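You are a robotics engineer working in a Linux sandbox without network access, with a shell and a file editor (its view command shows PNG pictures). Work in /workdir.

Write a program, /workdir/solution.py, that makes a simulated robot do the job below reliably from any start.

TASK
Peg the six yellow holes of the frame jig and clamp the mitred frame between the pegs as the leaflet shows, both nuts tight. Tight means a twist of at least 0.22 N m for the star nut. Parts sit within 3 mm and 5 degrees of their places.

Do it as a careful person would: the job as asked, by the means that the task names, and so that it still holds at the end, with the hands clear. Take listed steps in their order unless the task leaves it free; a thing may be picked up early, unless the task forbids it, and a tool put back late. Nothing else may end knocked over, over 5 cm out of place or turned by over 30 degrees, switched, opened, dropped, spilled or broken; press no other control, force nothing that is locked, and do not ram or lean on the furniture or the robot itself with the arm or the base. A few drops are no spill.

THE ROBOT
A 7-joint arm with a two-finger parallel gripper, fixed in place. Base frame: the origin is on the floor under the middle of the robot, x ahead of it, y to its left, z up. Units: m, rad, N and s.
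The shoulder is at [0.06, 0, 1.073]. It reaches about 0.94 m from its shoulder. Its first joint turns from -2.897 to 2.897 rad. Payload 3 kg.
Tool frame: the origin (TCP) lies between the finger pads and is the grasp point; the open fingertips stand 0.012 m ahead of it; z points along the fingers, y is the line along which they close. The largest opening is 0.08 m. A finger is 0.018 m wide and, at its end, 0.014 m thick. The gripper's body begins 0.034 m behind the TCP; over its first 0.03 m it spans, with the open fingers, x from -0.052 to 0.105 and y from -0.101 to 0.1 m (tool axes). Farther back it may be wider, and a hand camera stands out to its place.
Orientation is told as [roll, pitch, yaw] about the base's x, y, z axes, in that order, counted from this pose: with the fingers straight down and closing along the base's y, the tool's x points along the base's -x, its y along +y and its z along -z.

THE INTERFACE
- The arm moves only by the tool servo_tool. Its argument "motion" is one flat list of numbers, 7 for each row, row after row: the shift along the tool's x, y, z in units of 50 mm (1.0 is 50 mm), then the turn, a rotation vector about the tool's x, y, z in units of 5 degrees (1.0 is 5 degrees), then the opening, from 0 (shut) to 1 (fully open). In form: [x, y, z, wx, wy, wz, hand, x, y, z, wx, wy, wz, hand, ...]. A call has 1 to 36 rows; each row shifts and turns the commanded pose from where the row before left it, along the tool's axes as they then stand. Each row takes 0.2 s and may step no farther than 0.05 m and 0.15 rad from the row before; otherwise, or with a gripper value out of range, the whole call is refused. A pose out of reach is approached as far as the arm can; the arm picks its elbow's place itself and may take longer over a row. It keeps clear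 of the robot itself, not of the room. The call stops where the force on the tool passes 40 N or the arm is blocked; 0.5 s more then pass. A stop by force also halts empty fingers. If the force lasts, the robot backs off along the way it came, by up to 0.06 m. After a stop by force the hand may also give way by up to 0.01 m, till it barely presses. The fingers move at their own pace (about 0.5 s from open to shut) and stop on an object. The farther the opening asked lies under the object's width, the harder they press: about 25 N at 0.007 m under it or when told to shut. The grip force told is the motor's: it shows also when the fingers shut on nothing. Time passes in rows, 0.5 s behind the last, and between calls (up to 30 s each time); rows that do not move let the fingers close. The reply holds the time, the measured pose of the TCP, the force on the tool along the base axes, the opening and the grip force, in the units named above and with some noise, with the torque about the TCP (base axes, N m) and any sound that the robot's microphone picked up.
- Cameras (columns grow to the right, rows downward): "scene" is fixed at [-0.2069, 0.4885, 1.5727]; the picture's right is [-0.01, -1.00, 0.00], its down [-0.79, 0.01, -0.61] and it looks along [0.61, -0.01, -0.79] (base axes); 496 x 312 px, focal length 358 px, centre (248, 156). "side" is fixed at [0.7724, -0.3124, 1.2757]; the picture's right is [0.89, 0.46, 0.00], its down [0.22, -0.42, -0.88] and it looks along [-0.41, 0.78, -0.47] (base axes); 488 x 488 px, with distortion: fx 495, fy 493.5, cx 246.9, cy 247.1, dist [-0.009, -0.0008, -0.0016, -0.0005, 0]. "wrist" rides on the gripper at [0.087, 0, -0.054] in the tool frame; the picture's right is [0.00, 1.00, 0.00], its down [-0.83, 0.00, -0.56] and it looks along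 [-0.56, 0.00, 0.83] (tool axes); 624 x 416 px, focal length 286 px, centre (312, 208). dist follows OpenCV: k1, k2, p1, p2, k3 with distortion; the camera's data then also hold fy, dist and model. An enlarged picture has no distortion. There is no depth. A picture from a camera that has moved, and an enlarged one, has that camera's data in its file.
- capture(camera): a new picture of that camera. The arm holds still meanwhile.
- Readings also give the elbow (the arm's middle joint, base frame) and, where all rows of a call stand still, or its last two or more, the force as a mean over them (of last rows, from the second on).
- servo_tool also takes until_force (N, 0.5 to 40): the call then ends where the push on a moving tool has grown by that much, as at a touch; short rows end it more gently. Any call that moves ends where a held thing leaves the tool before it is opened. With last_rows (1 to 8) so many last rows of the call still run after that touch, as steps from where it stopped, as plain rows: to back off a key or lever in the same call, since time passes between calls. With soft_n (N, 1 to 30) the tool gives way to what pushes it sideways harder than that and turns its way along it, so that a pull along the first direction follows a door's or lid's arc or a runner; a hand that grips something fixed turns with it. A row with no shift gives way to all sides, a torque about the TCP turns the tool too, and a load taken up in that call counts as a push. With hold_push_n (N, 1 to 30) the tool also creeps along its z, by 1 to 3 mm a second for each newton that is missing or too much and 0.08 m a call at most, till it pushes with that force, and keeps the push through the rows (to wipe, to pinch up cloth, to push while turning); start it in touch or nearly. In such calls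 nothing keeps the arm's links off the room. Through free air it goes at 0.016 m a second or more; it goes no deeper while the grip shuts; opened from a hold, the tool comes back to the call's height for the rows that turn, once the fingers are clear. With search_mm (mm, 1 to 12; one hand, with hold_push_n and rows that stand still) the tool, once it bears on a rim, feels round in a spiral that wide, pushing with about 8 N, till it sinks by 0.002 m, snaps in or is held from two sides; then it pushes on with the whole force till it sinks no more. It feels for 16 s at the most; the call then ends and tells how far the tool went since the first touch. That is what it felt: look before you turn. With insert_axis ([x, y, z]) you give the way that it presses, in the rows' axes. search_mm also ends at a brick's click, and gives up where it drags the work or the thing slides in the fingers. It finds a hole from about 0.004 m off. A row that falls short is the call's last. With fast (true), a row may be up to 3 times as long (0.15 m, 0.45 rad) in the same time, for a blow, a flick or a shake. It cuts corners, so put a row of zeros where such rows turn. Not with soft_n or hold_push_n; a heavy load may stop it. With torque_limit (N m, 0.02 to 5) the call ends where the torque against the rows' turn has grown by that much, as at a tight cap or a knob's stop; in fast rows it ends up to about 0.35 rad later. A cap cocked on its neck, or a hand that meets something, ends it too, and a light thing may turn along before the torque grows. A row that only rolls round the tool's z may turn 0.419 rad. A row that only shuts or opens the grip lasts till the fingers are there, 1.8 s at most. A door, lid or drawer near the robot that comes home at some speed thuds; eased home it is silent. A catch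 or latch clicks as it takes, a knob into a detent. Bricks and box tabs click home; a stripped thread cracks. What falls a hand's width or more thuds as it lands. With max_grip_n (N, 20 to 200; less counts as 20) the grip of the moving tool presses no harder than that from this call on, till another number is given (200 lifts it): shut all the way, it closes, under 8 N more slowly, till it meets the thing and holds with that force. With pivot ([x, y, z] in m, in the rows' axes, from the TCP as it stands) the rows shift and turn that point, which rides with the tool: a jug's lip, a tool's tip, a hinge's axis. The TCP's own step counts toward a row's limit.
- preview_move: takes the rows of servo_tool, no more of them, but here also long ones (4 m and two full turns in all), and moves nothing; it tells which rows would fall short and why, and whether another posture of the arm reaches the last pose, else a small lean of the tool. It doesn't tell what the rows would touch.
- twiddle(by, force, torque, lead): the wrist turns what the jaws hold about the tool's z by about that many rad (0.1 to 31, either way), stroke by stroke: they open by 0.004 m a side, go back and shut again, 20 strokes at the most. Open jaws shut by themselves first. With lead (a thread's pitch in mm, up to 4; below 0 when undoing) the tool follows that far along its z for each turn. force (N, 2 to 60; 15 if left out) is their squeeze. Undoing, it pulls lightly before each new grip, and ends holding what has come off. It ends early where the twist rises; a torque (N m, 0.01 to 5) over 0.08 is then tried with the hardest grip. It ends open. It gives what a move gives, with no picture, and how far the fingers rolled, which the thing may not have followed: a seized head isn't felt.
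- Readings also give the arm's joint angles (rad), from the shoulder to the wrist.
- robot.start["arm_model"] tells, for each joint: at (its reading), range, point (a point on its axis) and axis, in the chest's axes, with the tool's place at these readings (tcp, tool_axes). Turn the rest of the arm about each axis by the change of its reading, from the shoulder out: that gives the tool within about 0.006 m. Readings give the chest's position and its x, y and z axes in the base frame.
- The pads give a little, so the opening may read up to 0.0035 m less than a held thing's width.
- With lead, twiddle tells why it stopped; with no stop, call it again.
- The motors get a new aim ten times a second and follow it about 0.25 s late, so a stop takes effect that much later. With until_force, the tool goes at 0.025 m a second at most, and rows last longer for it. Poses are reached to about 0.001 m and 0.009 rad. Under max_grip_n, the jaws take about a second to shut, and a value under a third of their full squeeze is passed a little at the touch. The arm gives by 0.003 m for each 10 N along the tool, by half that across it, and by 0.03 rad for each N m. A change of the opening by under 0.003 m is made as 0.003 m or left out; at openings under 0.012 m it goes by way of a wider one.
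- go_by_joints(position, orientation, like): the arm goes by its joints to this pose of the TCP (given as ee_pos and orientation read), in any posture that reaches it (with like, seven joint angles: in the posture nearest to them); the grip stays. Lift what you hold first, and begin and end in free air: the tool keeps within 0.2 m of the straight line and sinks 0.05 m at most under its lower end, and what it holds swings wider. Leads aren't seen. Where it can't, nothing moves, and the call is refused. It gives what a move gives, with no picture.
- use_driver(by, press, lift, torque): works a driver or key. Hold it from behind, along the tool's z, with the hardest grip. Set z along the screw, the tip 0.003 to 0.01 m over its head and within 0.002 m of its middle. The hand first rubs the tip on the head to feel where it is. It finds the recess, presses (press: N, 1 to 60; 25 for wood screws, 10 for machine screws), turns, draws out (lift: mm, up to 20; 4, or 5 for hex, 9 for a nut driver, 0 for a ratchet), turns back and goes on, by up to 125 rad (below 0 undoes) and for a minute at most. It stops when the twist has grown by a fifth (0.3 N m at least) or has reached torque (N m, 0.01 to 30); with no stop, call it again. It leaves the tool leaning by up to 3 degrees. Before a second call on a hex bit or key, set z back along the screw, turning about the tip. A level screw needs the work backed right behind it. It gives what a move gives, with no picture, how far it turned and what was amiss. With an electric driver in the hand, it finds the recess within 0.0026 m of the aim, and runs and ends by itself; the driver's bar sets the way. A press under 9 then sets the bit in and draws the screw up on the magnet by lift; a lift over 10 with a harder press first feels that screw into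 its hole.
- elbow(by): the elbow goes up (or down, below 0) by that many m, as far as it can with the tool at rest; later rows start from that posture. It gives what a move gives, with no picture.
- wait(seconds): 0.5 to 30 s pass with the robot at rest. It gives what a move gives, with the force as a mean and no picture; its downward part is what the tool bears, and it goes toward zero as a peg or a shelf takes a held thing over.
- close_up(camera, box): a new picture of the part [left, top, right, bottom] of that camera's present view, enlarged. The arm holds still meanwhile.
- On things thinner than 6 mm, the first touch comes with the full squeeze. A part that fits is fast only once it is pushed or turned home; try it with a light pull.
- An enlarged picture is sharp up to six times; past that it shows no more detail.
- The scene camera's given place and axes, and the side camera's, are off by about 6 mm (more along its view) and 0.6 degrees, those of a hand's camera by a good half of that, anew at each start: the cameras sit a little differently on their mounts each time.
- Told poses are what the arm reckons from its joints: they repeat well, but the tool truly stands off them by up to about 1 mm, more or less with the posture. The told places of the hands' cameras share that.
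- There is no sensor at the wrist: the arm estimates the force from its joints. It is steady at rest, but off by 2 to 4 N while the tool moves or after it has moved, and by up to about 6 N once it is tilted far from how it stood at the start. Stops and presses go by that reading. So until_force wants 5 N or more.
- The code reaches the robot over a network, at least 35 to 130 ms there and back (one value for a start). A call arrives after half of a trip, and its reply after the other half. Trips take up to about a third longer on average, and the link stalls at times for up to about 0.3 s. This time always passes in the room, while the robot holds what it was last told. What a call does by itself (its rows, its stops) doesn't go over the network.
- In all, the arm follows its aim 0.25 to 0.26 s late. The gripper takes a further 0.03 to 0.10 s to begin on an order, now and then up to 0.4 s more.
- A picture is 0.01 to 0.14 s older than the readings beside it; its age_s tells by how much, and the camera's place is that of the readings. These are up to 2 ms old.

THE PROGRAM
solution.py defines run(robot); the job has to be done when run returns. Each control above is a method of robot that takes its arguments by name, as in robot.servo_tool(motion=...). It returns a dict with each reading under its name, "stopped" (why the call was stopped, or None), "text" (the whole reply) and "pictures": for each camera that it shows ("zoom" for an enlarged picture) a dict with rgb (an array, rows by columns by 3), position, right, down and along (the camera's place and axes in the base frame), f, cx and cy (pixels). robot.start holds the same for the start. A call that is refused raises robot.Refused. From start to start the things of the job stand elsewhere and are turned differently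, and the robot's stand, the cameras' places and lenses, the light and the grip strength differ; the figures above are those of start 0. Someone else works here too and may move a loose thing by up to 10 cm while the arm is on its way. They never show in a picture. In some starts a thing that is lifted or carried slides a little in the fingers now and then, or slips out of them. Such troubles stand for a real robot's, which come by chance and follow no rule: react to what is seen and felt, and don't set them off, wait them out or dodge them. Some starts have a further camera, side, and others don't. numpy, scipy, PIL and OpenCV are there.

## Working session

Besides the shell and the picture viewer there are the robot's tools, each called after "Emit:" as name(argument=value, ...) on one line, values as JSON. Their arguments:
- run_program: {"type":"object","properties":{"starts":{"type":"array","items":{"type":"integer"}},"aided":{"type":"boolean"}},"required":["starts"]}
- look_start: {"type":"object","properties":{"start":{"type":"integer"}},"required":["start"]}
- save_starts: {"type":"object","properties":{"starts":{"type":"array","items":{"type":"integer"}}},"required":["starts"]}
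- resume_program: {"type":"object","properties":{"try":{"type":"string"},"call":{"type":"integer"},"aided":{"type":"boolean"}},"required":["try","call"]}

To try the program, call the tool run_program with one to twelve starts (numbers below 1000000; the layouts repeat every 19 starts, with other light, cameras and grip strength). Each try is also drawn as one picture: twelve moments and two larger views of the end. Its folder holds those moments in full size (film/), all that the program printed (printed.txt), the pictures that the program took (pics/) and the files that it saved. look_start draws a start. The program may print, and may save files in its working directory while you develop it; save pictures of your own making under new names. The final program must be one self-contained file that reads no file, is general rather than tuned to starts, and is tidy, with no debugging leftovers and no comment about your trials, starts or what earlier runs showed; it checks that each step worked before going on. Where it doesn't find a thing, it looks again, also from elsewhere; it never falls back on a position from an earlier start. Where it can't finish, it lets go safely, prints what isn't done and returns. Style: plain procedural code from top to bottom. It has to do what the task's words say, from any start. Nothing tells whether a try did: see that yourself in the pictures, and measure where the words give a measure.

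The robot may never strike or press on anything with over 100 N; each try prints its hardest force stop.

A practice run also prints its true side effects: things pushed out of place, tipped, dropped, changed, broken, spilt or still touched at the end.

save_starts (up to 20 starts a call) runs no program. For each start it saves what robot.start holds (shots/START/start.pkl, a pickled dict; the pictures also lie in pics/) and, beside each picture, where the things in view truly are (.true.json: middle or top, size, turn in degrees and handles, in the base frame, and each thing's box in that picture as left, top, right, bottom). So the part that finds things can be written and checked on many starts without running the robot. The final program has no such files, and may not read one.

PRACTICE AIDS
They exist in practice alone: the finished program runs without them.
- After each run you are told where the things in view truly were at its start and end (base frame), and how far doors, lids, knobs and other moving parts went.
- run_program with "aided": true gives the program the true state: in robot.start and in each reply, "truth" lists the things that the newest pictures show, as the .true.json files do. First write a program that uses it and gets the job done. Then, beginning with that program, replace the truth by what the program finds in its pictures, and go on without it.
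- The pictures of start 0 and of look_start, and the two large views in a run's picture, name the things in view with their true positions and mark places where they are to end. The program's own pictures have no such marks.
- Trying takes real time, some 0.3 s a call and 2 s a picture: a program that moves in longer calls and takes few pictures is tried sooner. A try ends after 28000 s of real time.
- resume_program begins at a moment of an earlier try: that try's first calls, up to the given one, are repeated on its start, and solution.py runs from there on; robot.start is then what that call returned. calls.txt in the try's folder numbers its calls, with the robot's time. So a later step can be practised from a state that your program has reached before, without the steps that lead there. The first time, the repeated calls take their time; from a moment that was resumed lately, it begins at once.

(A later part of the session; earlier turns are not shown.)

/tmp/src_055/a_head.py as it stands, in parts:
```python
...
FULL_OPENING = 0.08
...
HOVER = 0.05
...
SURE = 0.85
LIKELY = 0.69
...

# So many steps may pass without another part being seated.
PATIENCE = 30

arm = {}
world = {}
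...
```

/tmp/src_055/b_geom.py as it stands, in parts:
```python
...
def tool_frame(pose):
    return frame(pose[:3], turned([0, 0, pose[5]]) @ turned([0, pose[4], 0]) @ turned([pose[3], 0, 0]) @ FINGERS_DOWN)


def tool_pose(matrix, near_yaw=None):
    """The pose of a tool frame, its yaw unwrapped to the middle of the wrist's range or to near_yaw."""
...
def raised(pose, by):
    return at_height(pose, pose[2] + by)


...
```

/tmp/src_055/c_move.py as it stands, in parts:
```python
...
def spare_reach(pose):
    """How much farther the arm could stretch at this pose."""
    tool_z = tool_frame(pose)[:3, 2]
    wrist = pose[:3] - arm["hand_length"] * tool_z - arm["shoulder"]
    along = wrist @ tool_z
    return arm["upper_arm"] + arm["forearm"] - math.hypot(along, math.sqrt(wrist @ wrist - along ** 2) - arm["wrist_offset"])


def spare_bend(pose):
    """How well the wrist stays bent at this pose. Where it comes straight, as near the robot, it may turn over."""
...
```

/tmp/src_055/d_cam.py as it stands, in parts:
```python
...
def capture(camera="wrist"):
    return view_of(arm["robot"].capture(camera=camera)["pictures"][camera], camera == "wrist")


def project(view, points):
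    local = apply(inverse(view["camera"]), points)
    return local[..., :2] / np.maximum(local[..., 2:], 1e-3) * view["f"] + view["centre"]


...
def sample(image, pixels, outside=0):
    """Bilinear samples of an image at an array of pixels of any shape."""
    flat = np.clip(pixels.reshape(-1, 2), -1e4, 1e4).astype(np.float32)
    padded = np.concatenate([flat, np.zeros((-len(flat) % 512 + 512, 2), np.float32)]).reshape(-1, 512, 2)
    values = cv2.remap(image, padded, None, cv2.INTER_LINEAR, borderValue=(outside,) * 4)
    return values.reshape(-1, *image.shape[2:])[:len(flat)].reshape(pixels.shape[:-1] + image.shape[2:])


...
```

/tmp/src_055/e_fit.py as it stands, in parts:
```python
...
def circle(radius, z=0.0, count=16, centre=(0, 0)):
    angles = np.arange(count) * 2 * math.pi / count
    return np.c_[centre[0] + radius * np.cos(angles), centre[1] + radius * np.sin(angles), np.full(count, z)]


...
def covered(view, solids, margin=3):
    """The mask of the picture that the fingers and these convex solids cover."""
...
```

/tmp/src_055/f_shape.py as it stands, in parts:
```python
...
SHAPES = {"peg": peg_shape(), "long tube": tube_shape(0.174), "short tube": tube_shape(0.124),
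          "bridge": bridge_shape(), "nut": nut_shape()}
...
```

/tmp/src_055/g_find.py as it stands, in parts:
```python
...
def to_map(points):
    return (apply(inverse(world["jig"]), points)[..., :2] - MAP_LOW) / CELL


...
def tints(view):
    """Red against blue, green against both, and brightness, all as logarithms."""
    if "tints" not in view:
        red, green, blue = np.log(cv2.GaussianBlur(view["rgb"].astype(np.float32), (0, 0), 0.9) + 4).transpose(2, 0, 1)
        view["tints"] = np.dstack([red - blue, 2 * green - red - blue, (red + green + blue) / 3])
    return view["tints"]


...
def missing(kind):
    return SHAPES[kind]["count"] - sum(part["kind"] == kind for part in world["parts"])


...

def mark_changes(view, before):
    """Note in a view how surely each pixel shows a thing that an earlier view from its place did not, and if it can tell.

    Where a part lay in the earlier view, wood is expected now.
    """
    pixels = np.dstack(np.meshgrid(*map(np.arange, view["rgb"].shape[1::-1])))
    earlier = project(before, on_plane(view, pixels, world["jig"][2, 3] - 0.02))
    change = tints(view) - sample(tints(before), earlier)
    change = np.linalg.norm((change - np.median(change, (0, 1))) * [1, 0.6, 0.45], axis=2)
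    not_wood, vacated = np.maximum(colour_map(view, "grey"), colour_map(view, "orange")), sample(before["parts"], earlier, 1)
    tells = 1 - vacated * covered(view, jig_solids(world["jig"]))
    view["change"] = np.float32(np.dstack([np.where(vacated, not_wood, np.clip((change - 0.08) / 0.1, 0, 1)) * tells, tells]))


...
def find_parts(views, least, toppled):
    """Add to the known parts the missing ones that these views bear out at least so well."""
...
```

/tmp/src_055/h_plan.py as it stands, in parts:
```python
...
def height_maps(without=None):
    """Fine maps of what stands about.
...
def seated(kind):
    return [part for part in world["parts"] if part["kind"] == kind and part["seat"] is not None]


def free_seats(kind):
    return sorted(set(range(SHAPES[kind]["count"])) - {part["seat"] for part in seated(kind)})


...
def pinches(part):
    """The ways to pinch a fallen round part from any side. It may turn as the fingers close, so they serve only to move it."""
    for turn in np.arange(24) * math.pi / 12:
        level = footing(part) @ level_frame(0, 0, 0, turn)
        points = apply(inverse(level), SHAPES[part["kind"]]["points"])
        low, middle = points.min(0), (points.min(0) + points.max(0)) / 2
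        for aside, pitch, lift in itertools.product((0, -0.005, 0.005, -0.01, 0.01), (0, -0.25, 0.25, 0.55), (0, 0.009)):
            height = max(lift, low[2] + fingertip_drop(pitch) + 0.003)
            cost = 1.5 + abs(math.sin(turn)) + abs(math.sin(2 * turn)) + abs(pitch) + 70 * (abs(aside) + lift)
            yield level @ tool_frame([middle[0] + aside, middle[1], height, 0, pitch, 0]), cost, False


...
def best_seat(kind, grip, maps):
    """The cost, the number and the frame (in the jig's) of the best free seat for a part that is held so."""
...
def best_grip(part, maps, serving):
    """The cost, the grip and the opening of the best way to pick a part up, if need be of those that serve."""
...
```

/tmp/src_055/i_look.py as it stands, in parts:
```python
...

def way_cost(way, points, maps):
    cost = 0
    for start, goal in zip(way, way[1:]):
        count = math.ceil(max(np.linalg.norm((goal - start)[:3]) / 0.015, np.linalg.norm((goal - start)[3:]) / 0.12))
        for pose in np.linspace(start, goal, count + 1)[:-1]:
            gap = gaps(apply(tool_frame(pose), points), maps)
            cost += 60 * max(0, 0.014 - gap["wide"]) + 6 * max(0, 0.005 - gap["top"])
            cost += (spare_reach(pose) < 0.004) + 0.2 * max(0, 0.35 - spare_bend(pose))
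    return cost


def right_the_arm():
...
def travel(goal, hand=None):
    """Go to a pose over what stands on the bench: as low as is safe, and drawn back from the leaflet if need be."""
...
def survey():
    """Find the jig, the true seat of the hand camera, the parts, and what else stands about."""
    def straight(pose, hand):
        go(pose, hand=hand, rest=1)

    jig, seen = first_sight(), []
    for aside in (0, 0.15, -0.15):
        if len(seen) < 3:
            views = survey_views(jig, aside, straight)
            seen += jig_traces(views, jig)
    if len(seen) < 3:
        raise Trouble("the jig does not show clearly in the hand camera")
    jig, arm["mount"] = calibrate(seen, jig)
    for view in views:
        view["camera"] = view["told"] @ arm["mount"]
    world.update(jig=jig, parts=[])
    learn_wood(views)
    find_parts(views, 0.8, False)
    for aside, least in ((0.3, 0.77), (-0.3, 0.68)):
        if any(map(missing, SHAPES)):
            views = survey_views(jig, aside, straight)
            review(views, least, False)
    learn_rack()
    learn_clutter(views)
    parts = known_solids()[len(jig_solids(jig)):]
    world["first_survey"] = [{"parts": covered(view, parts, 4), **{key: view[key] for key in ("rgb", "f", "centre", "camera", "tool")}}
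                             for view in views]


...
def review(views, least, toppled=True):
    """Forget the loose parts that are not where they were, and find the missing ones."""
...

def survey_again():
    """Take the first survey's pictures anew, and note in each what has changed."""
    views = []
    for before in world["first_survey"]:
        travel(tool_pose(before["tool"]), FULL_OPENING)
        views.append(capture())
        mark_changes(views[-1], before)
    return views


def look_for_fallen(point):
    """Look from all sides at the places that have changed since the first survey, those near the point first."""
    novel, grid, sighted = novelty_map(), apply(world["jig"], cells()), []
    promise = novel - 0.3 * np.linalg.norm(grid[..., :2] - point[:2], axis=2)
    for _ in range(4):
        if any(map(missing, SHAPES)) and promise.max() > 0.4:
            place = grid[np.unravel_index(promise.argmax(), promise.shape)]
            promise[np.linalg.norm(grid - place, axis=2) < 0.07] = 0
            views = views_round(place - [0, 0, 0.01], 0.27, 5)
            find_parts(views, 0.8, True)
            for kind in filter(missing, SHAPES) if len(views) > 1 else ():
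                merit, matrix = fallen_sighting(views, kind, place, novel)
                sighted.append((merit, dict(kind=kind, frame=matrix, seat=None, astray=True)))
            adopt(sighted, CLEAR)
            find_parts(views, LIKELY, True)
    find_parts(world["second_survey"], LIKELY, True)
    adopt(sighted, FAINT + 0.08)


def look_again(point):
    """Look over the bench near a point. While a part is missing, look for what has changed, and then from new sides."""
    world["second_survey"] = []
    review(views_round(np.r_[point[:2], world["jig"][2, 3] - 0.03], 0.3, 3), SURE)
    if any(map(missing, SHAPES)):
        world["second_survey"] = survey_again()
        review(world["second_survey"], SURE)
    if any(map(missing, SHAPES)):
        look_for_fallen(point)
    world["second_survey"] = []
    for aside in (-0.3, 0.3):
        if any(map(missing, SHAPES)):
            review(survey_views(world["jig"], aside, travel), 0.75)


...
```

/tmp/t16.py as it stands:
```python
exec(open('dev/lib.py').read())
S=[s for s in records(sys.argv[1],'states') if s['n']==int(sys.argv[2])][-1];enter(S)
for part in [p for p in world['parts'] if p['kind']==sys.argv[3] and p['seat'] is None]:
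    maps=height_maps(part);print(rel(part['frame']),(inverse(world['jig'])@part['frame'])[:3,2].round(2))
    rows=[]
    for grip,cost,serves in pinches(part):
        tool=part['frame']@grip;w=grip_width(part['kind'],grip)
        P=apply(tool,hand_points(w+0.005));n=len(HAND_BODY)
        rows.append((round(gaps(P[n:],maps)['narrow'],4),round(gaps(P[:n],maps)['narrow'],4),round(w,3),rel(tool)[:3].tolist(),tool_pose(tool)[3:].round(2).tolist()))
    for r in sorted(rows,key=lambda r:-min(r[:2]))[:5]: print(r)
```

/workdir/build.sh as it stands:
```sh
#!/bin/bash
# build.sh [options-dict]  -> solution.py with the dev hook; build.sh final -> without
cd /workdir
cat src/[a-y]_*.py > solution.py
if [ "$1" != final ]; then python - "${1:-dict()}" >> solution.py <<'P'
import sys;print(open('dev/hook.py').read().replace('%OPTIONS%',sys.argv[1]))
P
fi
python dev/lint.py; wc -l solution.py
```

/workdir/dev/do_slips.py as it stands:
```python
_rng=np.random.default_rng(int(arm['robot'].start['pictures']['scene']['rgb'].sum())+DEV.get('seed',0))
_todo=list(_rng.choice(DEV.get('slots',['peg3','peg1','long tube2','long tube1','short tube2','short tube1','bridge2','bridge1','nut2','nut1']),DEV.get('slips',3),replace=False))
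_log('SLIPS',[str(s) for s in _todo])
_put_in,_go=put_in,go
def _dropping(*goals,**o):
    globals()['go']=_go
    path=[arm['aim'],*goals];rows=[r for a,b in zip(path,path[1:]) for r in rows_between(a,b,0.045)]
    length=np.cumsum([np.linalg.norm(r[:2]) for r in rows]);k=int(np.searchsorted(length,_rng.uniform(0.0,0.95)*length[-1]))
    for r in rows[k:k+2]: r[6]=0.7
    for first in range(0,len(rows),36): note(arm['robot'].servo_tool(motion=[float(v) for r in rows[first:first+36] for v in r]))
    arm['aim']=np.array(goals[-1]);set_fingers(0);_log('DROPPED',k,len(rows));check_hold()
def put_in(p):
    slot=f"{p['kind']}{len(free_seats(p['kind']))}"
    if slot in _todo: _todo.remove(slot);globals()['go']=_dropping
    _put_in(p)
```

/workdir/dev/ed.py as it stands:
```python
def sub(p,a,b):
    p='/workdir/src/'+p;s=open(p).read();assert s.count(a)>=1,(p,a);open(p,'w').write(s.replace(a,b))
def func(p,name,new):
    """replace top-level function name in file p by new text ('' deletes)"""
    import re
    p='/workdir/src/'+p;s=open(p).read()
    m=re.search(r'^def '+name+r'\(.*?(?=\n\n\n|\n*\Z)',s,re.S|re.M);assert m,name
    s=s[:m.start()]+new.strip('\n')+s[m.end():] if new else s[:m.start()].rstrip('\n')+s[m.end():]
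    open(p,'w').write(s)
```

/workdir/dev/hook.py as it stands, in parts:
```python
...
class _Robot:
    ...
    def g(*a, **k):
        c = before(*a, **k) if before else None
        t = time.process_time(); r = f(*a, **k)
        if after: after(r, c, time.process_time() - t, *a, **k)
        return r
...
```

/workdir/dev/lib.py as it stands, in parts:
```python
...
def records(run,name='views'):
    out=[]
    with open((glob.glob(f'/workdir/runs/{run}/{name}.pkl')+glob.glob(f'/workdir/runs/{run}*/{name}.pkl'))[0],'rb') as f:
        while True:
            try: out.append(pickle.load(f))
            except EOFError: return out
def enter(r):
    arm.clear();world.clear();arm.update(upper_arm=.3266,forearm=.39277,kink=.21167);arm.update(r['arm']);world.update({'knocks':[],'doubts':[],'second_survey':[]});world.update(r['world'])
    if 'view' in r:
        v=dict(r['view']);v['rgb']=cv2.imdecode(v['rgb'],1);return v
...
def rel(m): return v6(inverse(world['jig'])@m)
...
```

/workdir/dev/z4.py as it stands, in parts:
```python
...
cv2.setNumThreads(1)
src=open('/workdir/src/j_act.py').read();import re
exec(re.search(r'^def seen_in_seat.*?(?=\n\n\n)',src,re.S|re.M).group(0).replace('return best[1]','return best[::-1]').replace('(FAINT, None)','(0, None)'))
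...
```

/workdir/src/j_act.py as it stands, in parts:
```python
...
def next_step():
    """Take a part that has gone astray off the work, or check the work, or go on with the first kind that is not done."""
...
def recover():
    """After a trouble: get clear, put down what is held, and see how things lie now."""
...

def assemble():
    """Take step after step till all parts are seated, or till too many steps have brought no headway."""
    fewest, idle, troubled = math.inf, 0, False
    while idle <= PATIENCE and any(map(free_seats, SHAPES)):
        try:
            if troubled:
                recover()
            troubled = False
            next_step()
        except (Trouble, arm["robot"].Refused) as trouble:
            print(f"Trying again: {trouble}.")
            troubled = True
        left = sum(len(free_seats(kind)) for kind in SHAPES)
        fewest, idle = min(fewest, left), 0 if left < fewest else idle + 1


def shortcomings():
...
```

View /tmp/b.png

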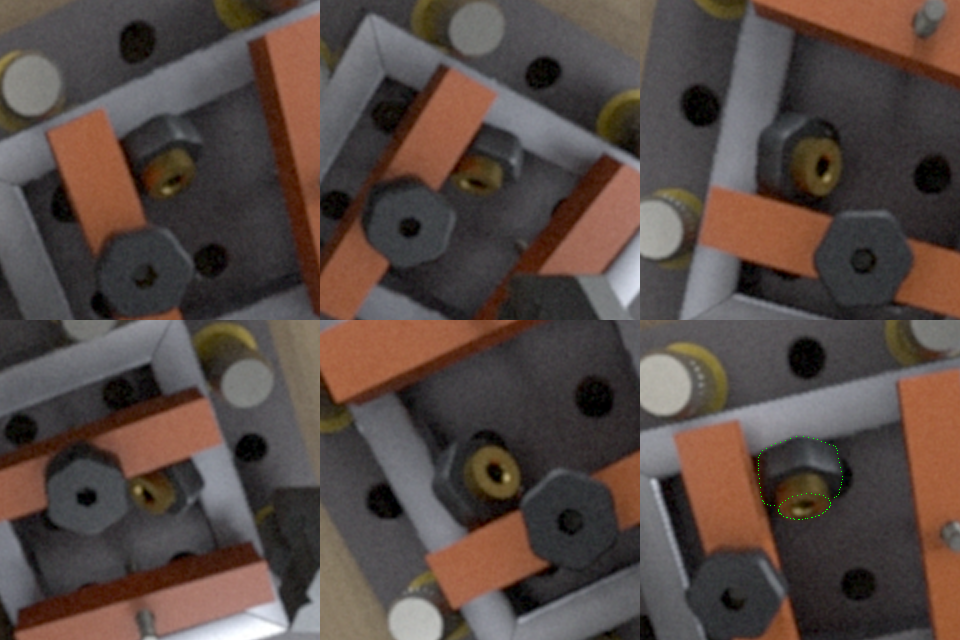

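```bash
cd /workdir; cat > /tmp/e6.py <<'E'
exec(open('dev/ed.py').read())
sub('h_plan.py','(0, -0.25, 0.25, 0.55), (0, 0.009))','(0, -0.25, 0.25, 0.55), (0, 0.009, 0.014))')
sub('i_look.py','''            cost += (spare_reach(pose) < 0.004) + 0.2 * max(0, 0.35 - spare_bend(pose))
''','''            cost += (spare_reach(pose) < 0.004) + 0.2 * max(0, 0.35 - spare_bend(pose))
            if arm["held"]:
                cost += 0.1 * (sample(world["bench"], to_map(pose[:3] + circle(0.05))) == 0).mean()
''')
sub('i_look.py','''def way_cost(way, points, maps):
''','''def way_cost(way, points, maps):
    """A cost for passing close to things, for straining the arm, and for carrying a part near the bench's edge."""
''')
sub('a_head.py','''# So many steps may pass without another part being seated.
PATIENCE = 30''','''# So many steps may pass without another part being seated, and so many searches in a row may miss a part.
PATIENCE = 30
SEARCHES = 3''')
func('j_act.py','assemble','''
def assemble():
    """Take step after step till all parts are seated, or till too many steps have brought no headway."""
    fewest, idle, in_vain, troubled = math.inf, 0, 0, False
    while idle <= PATIENCE and in_vain < SEARCHES and any(map(free_seats, SHAPES)):
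        try:
            if troubled:
                recover()
            troubled, in_vain = False, in_vain + 1 if troubled and missing(next(filter(free_seats, SHAPES))) else 0
            next_step()
        except (Trouble, arm["robot"].Refused) as trouble:
            print(f"Trying again: {trouble}.")
            troubled = True
        left = sum(len(free_seats(kind)) for kind in SHAPES)
        fewest, idle = min(fewest, left), 0 if left < fewest else idle + 1
''')
E
python /tmp/e6.py; python /tmp/t16.py 056_start71 502 nut | head -3; python dev/a2.py 056_start71 502 nut; cat > /tmp/t17.py <<'E'
exec(open('dev/lib.py').read())
S=[s for s in records('056_start70','states') if s['n']==352][-1];enter(S)
part=[p for p in world['parts'] if p['kind']=='short tube' and p['seat'] is None][0]
c,grip,o=best_grip(part,height_maps(part),True);home=part['frame'];part.update(grip=grip,frame=None);arm.update(held=part,opening=.02,aim=raised(tool_pose(home@grip),.05))
right_the_arm=lambda:None
go=lambda *g,**k:print([(*rel(tool_frame(p))[:3].round().tolist(),round(p[5],1)) for p in g[::2]])
_,n,place=best_seat('short tube',grip,height_maps());travel(raised(tool_pose(world['jig']@place@grip),HOVER))
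E
python /tmp/t17.py
```

```text
[ 12.1 -28.8  19.8 107.1  80.8 -39.8] [-0.01 -0.78 -0.62]
(np.float64(0.0016), np.float64(0.0097), np.float64(0.033), [7.1, -30.3, 33.8], [0.0, -0.0, -1.59])
(np.float64(0.0016), np.float64(0.0097), np.float64(0.033), [2.1, -30.2, 33.8], [0.0, -0.0, -1.59])
[ 12.1 -28.8  19.8 107.1  80.8 -39.8] True NONE c4.2 s-14 p-0.00 o49
[(-269.0, -183.0, 90.0, np.float64(1.1)), (-77.0, -20.0, 90.0, np.float64(3.9)), (-77.0, -20.0, 69.0, np.float64(3.9))]
```

```bash
cd /workdir; for d in runs/050_*; do echo -n "$(stat -c %y $d/solution.py | cut -c12-19) $(grep -m1 NEXT $d/log.txt | sed 's/.*real/s/') $(stat -c %y $d/log.txt | cut -c12-19) $(tail -1 $d/log.txt | sed 's/.*real//'); "; done; ./build.sh "dict(do=open('/workdir/dev/do_slips.py').read(),slips=1,patience=12,slots=['peg5','peg3','peg2','peg1','long tube2','long tube1','short tube2','short tube1','bridge2','bridge1','nut2','nut1'])"
```

```text
22:41:40 s 118 23:02:05  1224; 22:40:27 s 43 22:56:31  963; 22:40:28 s 43 22:55:58  929; 22:41:04 s 47 22:55:15  850; 22:40:27 s 47 22:55:42  914; 22:41:42 s 44 22:57:42  958; 22:40:28 s 45 22:57:14  1005; 22:41:41 s 41 22:56:02  860; 22:41:44 s 42 22:56:57  911; 22:41:07 s 118 22:58:02  1014; 22:41:00 s 43 22:56:13  912; 22:41:05 s 45 23:25:15  2648; 2197 solution.py
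```

```bash
cd /workdir; cat > /tmp/e7.py <<'E'
exec(open('dev/ed.py').read())
sub('d_cam.py','''def project(view, points):''','''def kept(view, **notes):
    """A view to keep for later: without the images that have been worked out from it, and with these notes."""
    return dict({key: view[key] for key in ("rgb", "f", "centre", "camera", "tool", "on_hand", "opening")}, **notes)


def project(view, points):''')
sub('i_look.py','''[{"parts": covered(view, parts, 4), **{key: view[key] for key in ("rgb", "f", "centre", "camera", "tool")}}
                             for view in views]''','''[kept(view, parts=covered(view, parts, 4)) for view in views]''')
sub('g_find.py','''def mark_changes(view, before):
    """Note in a view how surely each pixel shows a thing that an earlier view from its place did not, and if it can tell.
''','''def changes(view, before):
    """How surely each pixel of a view shows a thing that an earlier view from its place did not, and if it can tell.
''')
sub('g_find.py','sample(tints(before), earlier)','sample(tints(kept(before)), earlier)')
sub('g_find.py','''    view["change"] = np.float32(''','''    return np.float32(''')
func('i_look.py','survey_again','''
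def survey_again():
    """Take the first survey's pictures anew, note in each what has changed, and review the parts."""
    views = []
    for before in world["first_survey"]:
        travel(tool_pose(before["tool"]), FULL_OPENING)
        views.append(capture())
        world["second_survey"].append(kept(views[-1], change=changes(views[-1], before)))
    review(views, 0.8)
''')
sub('i_look.py','''        world["second_survey"] = survey_again()
        review(world["second_survey"], SURE)
''','''        survey_again()
''')
sub('i_look.py','''    find_parts(world["second_survey"], LIKELY, True)
''','')
E
python /tmp/e7.py; ./build.sh "dict(do=open('/workdir/dev/do_slips.py').read(),slips=1,patience=12,slots=['peg5','peg3','peg2','peg1','long tube2','long tube1','short tube2','short tube1','bridge2','bridge1','nut2','nut1'])"
```

```text
2199 solution.py
```

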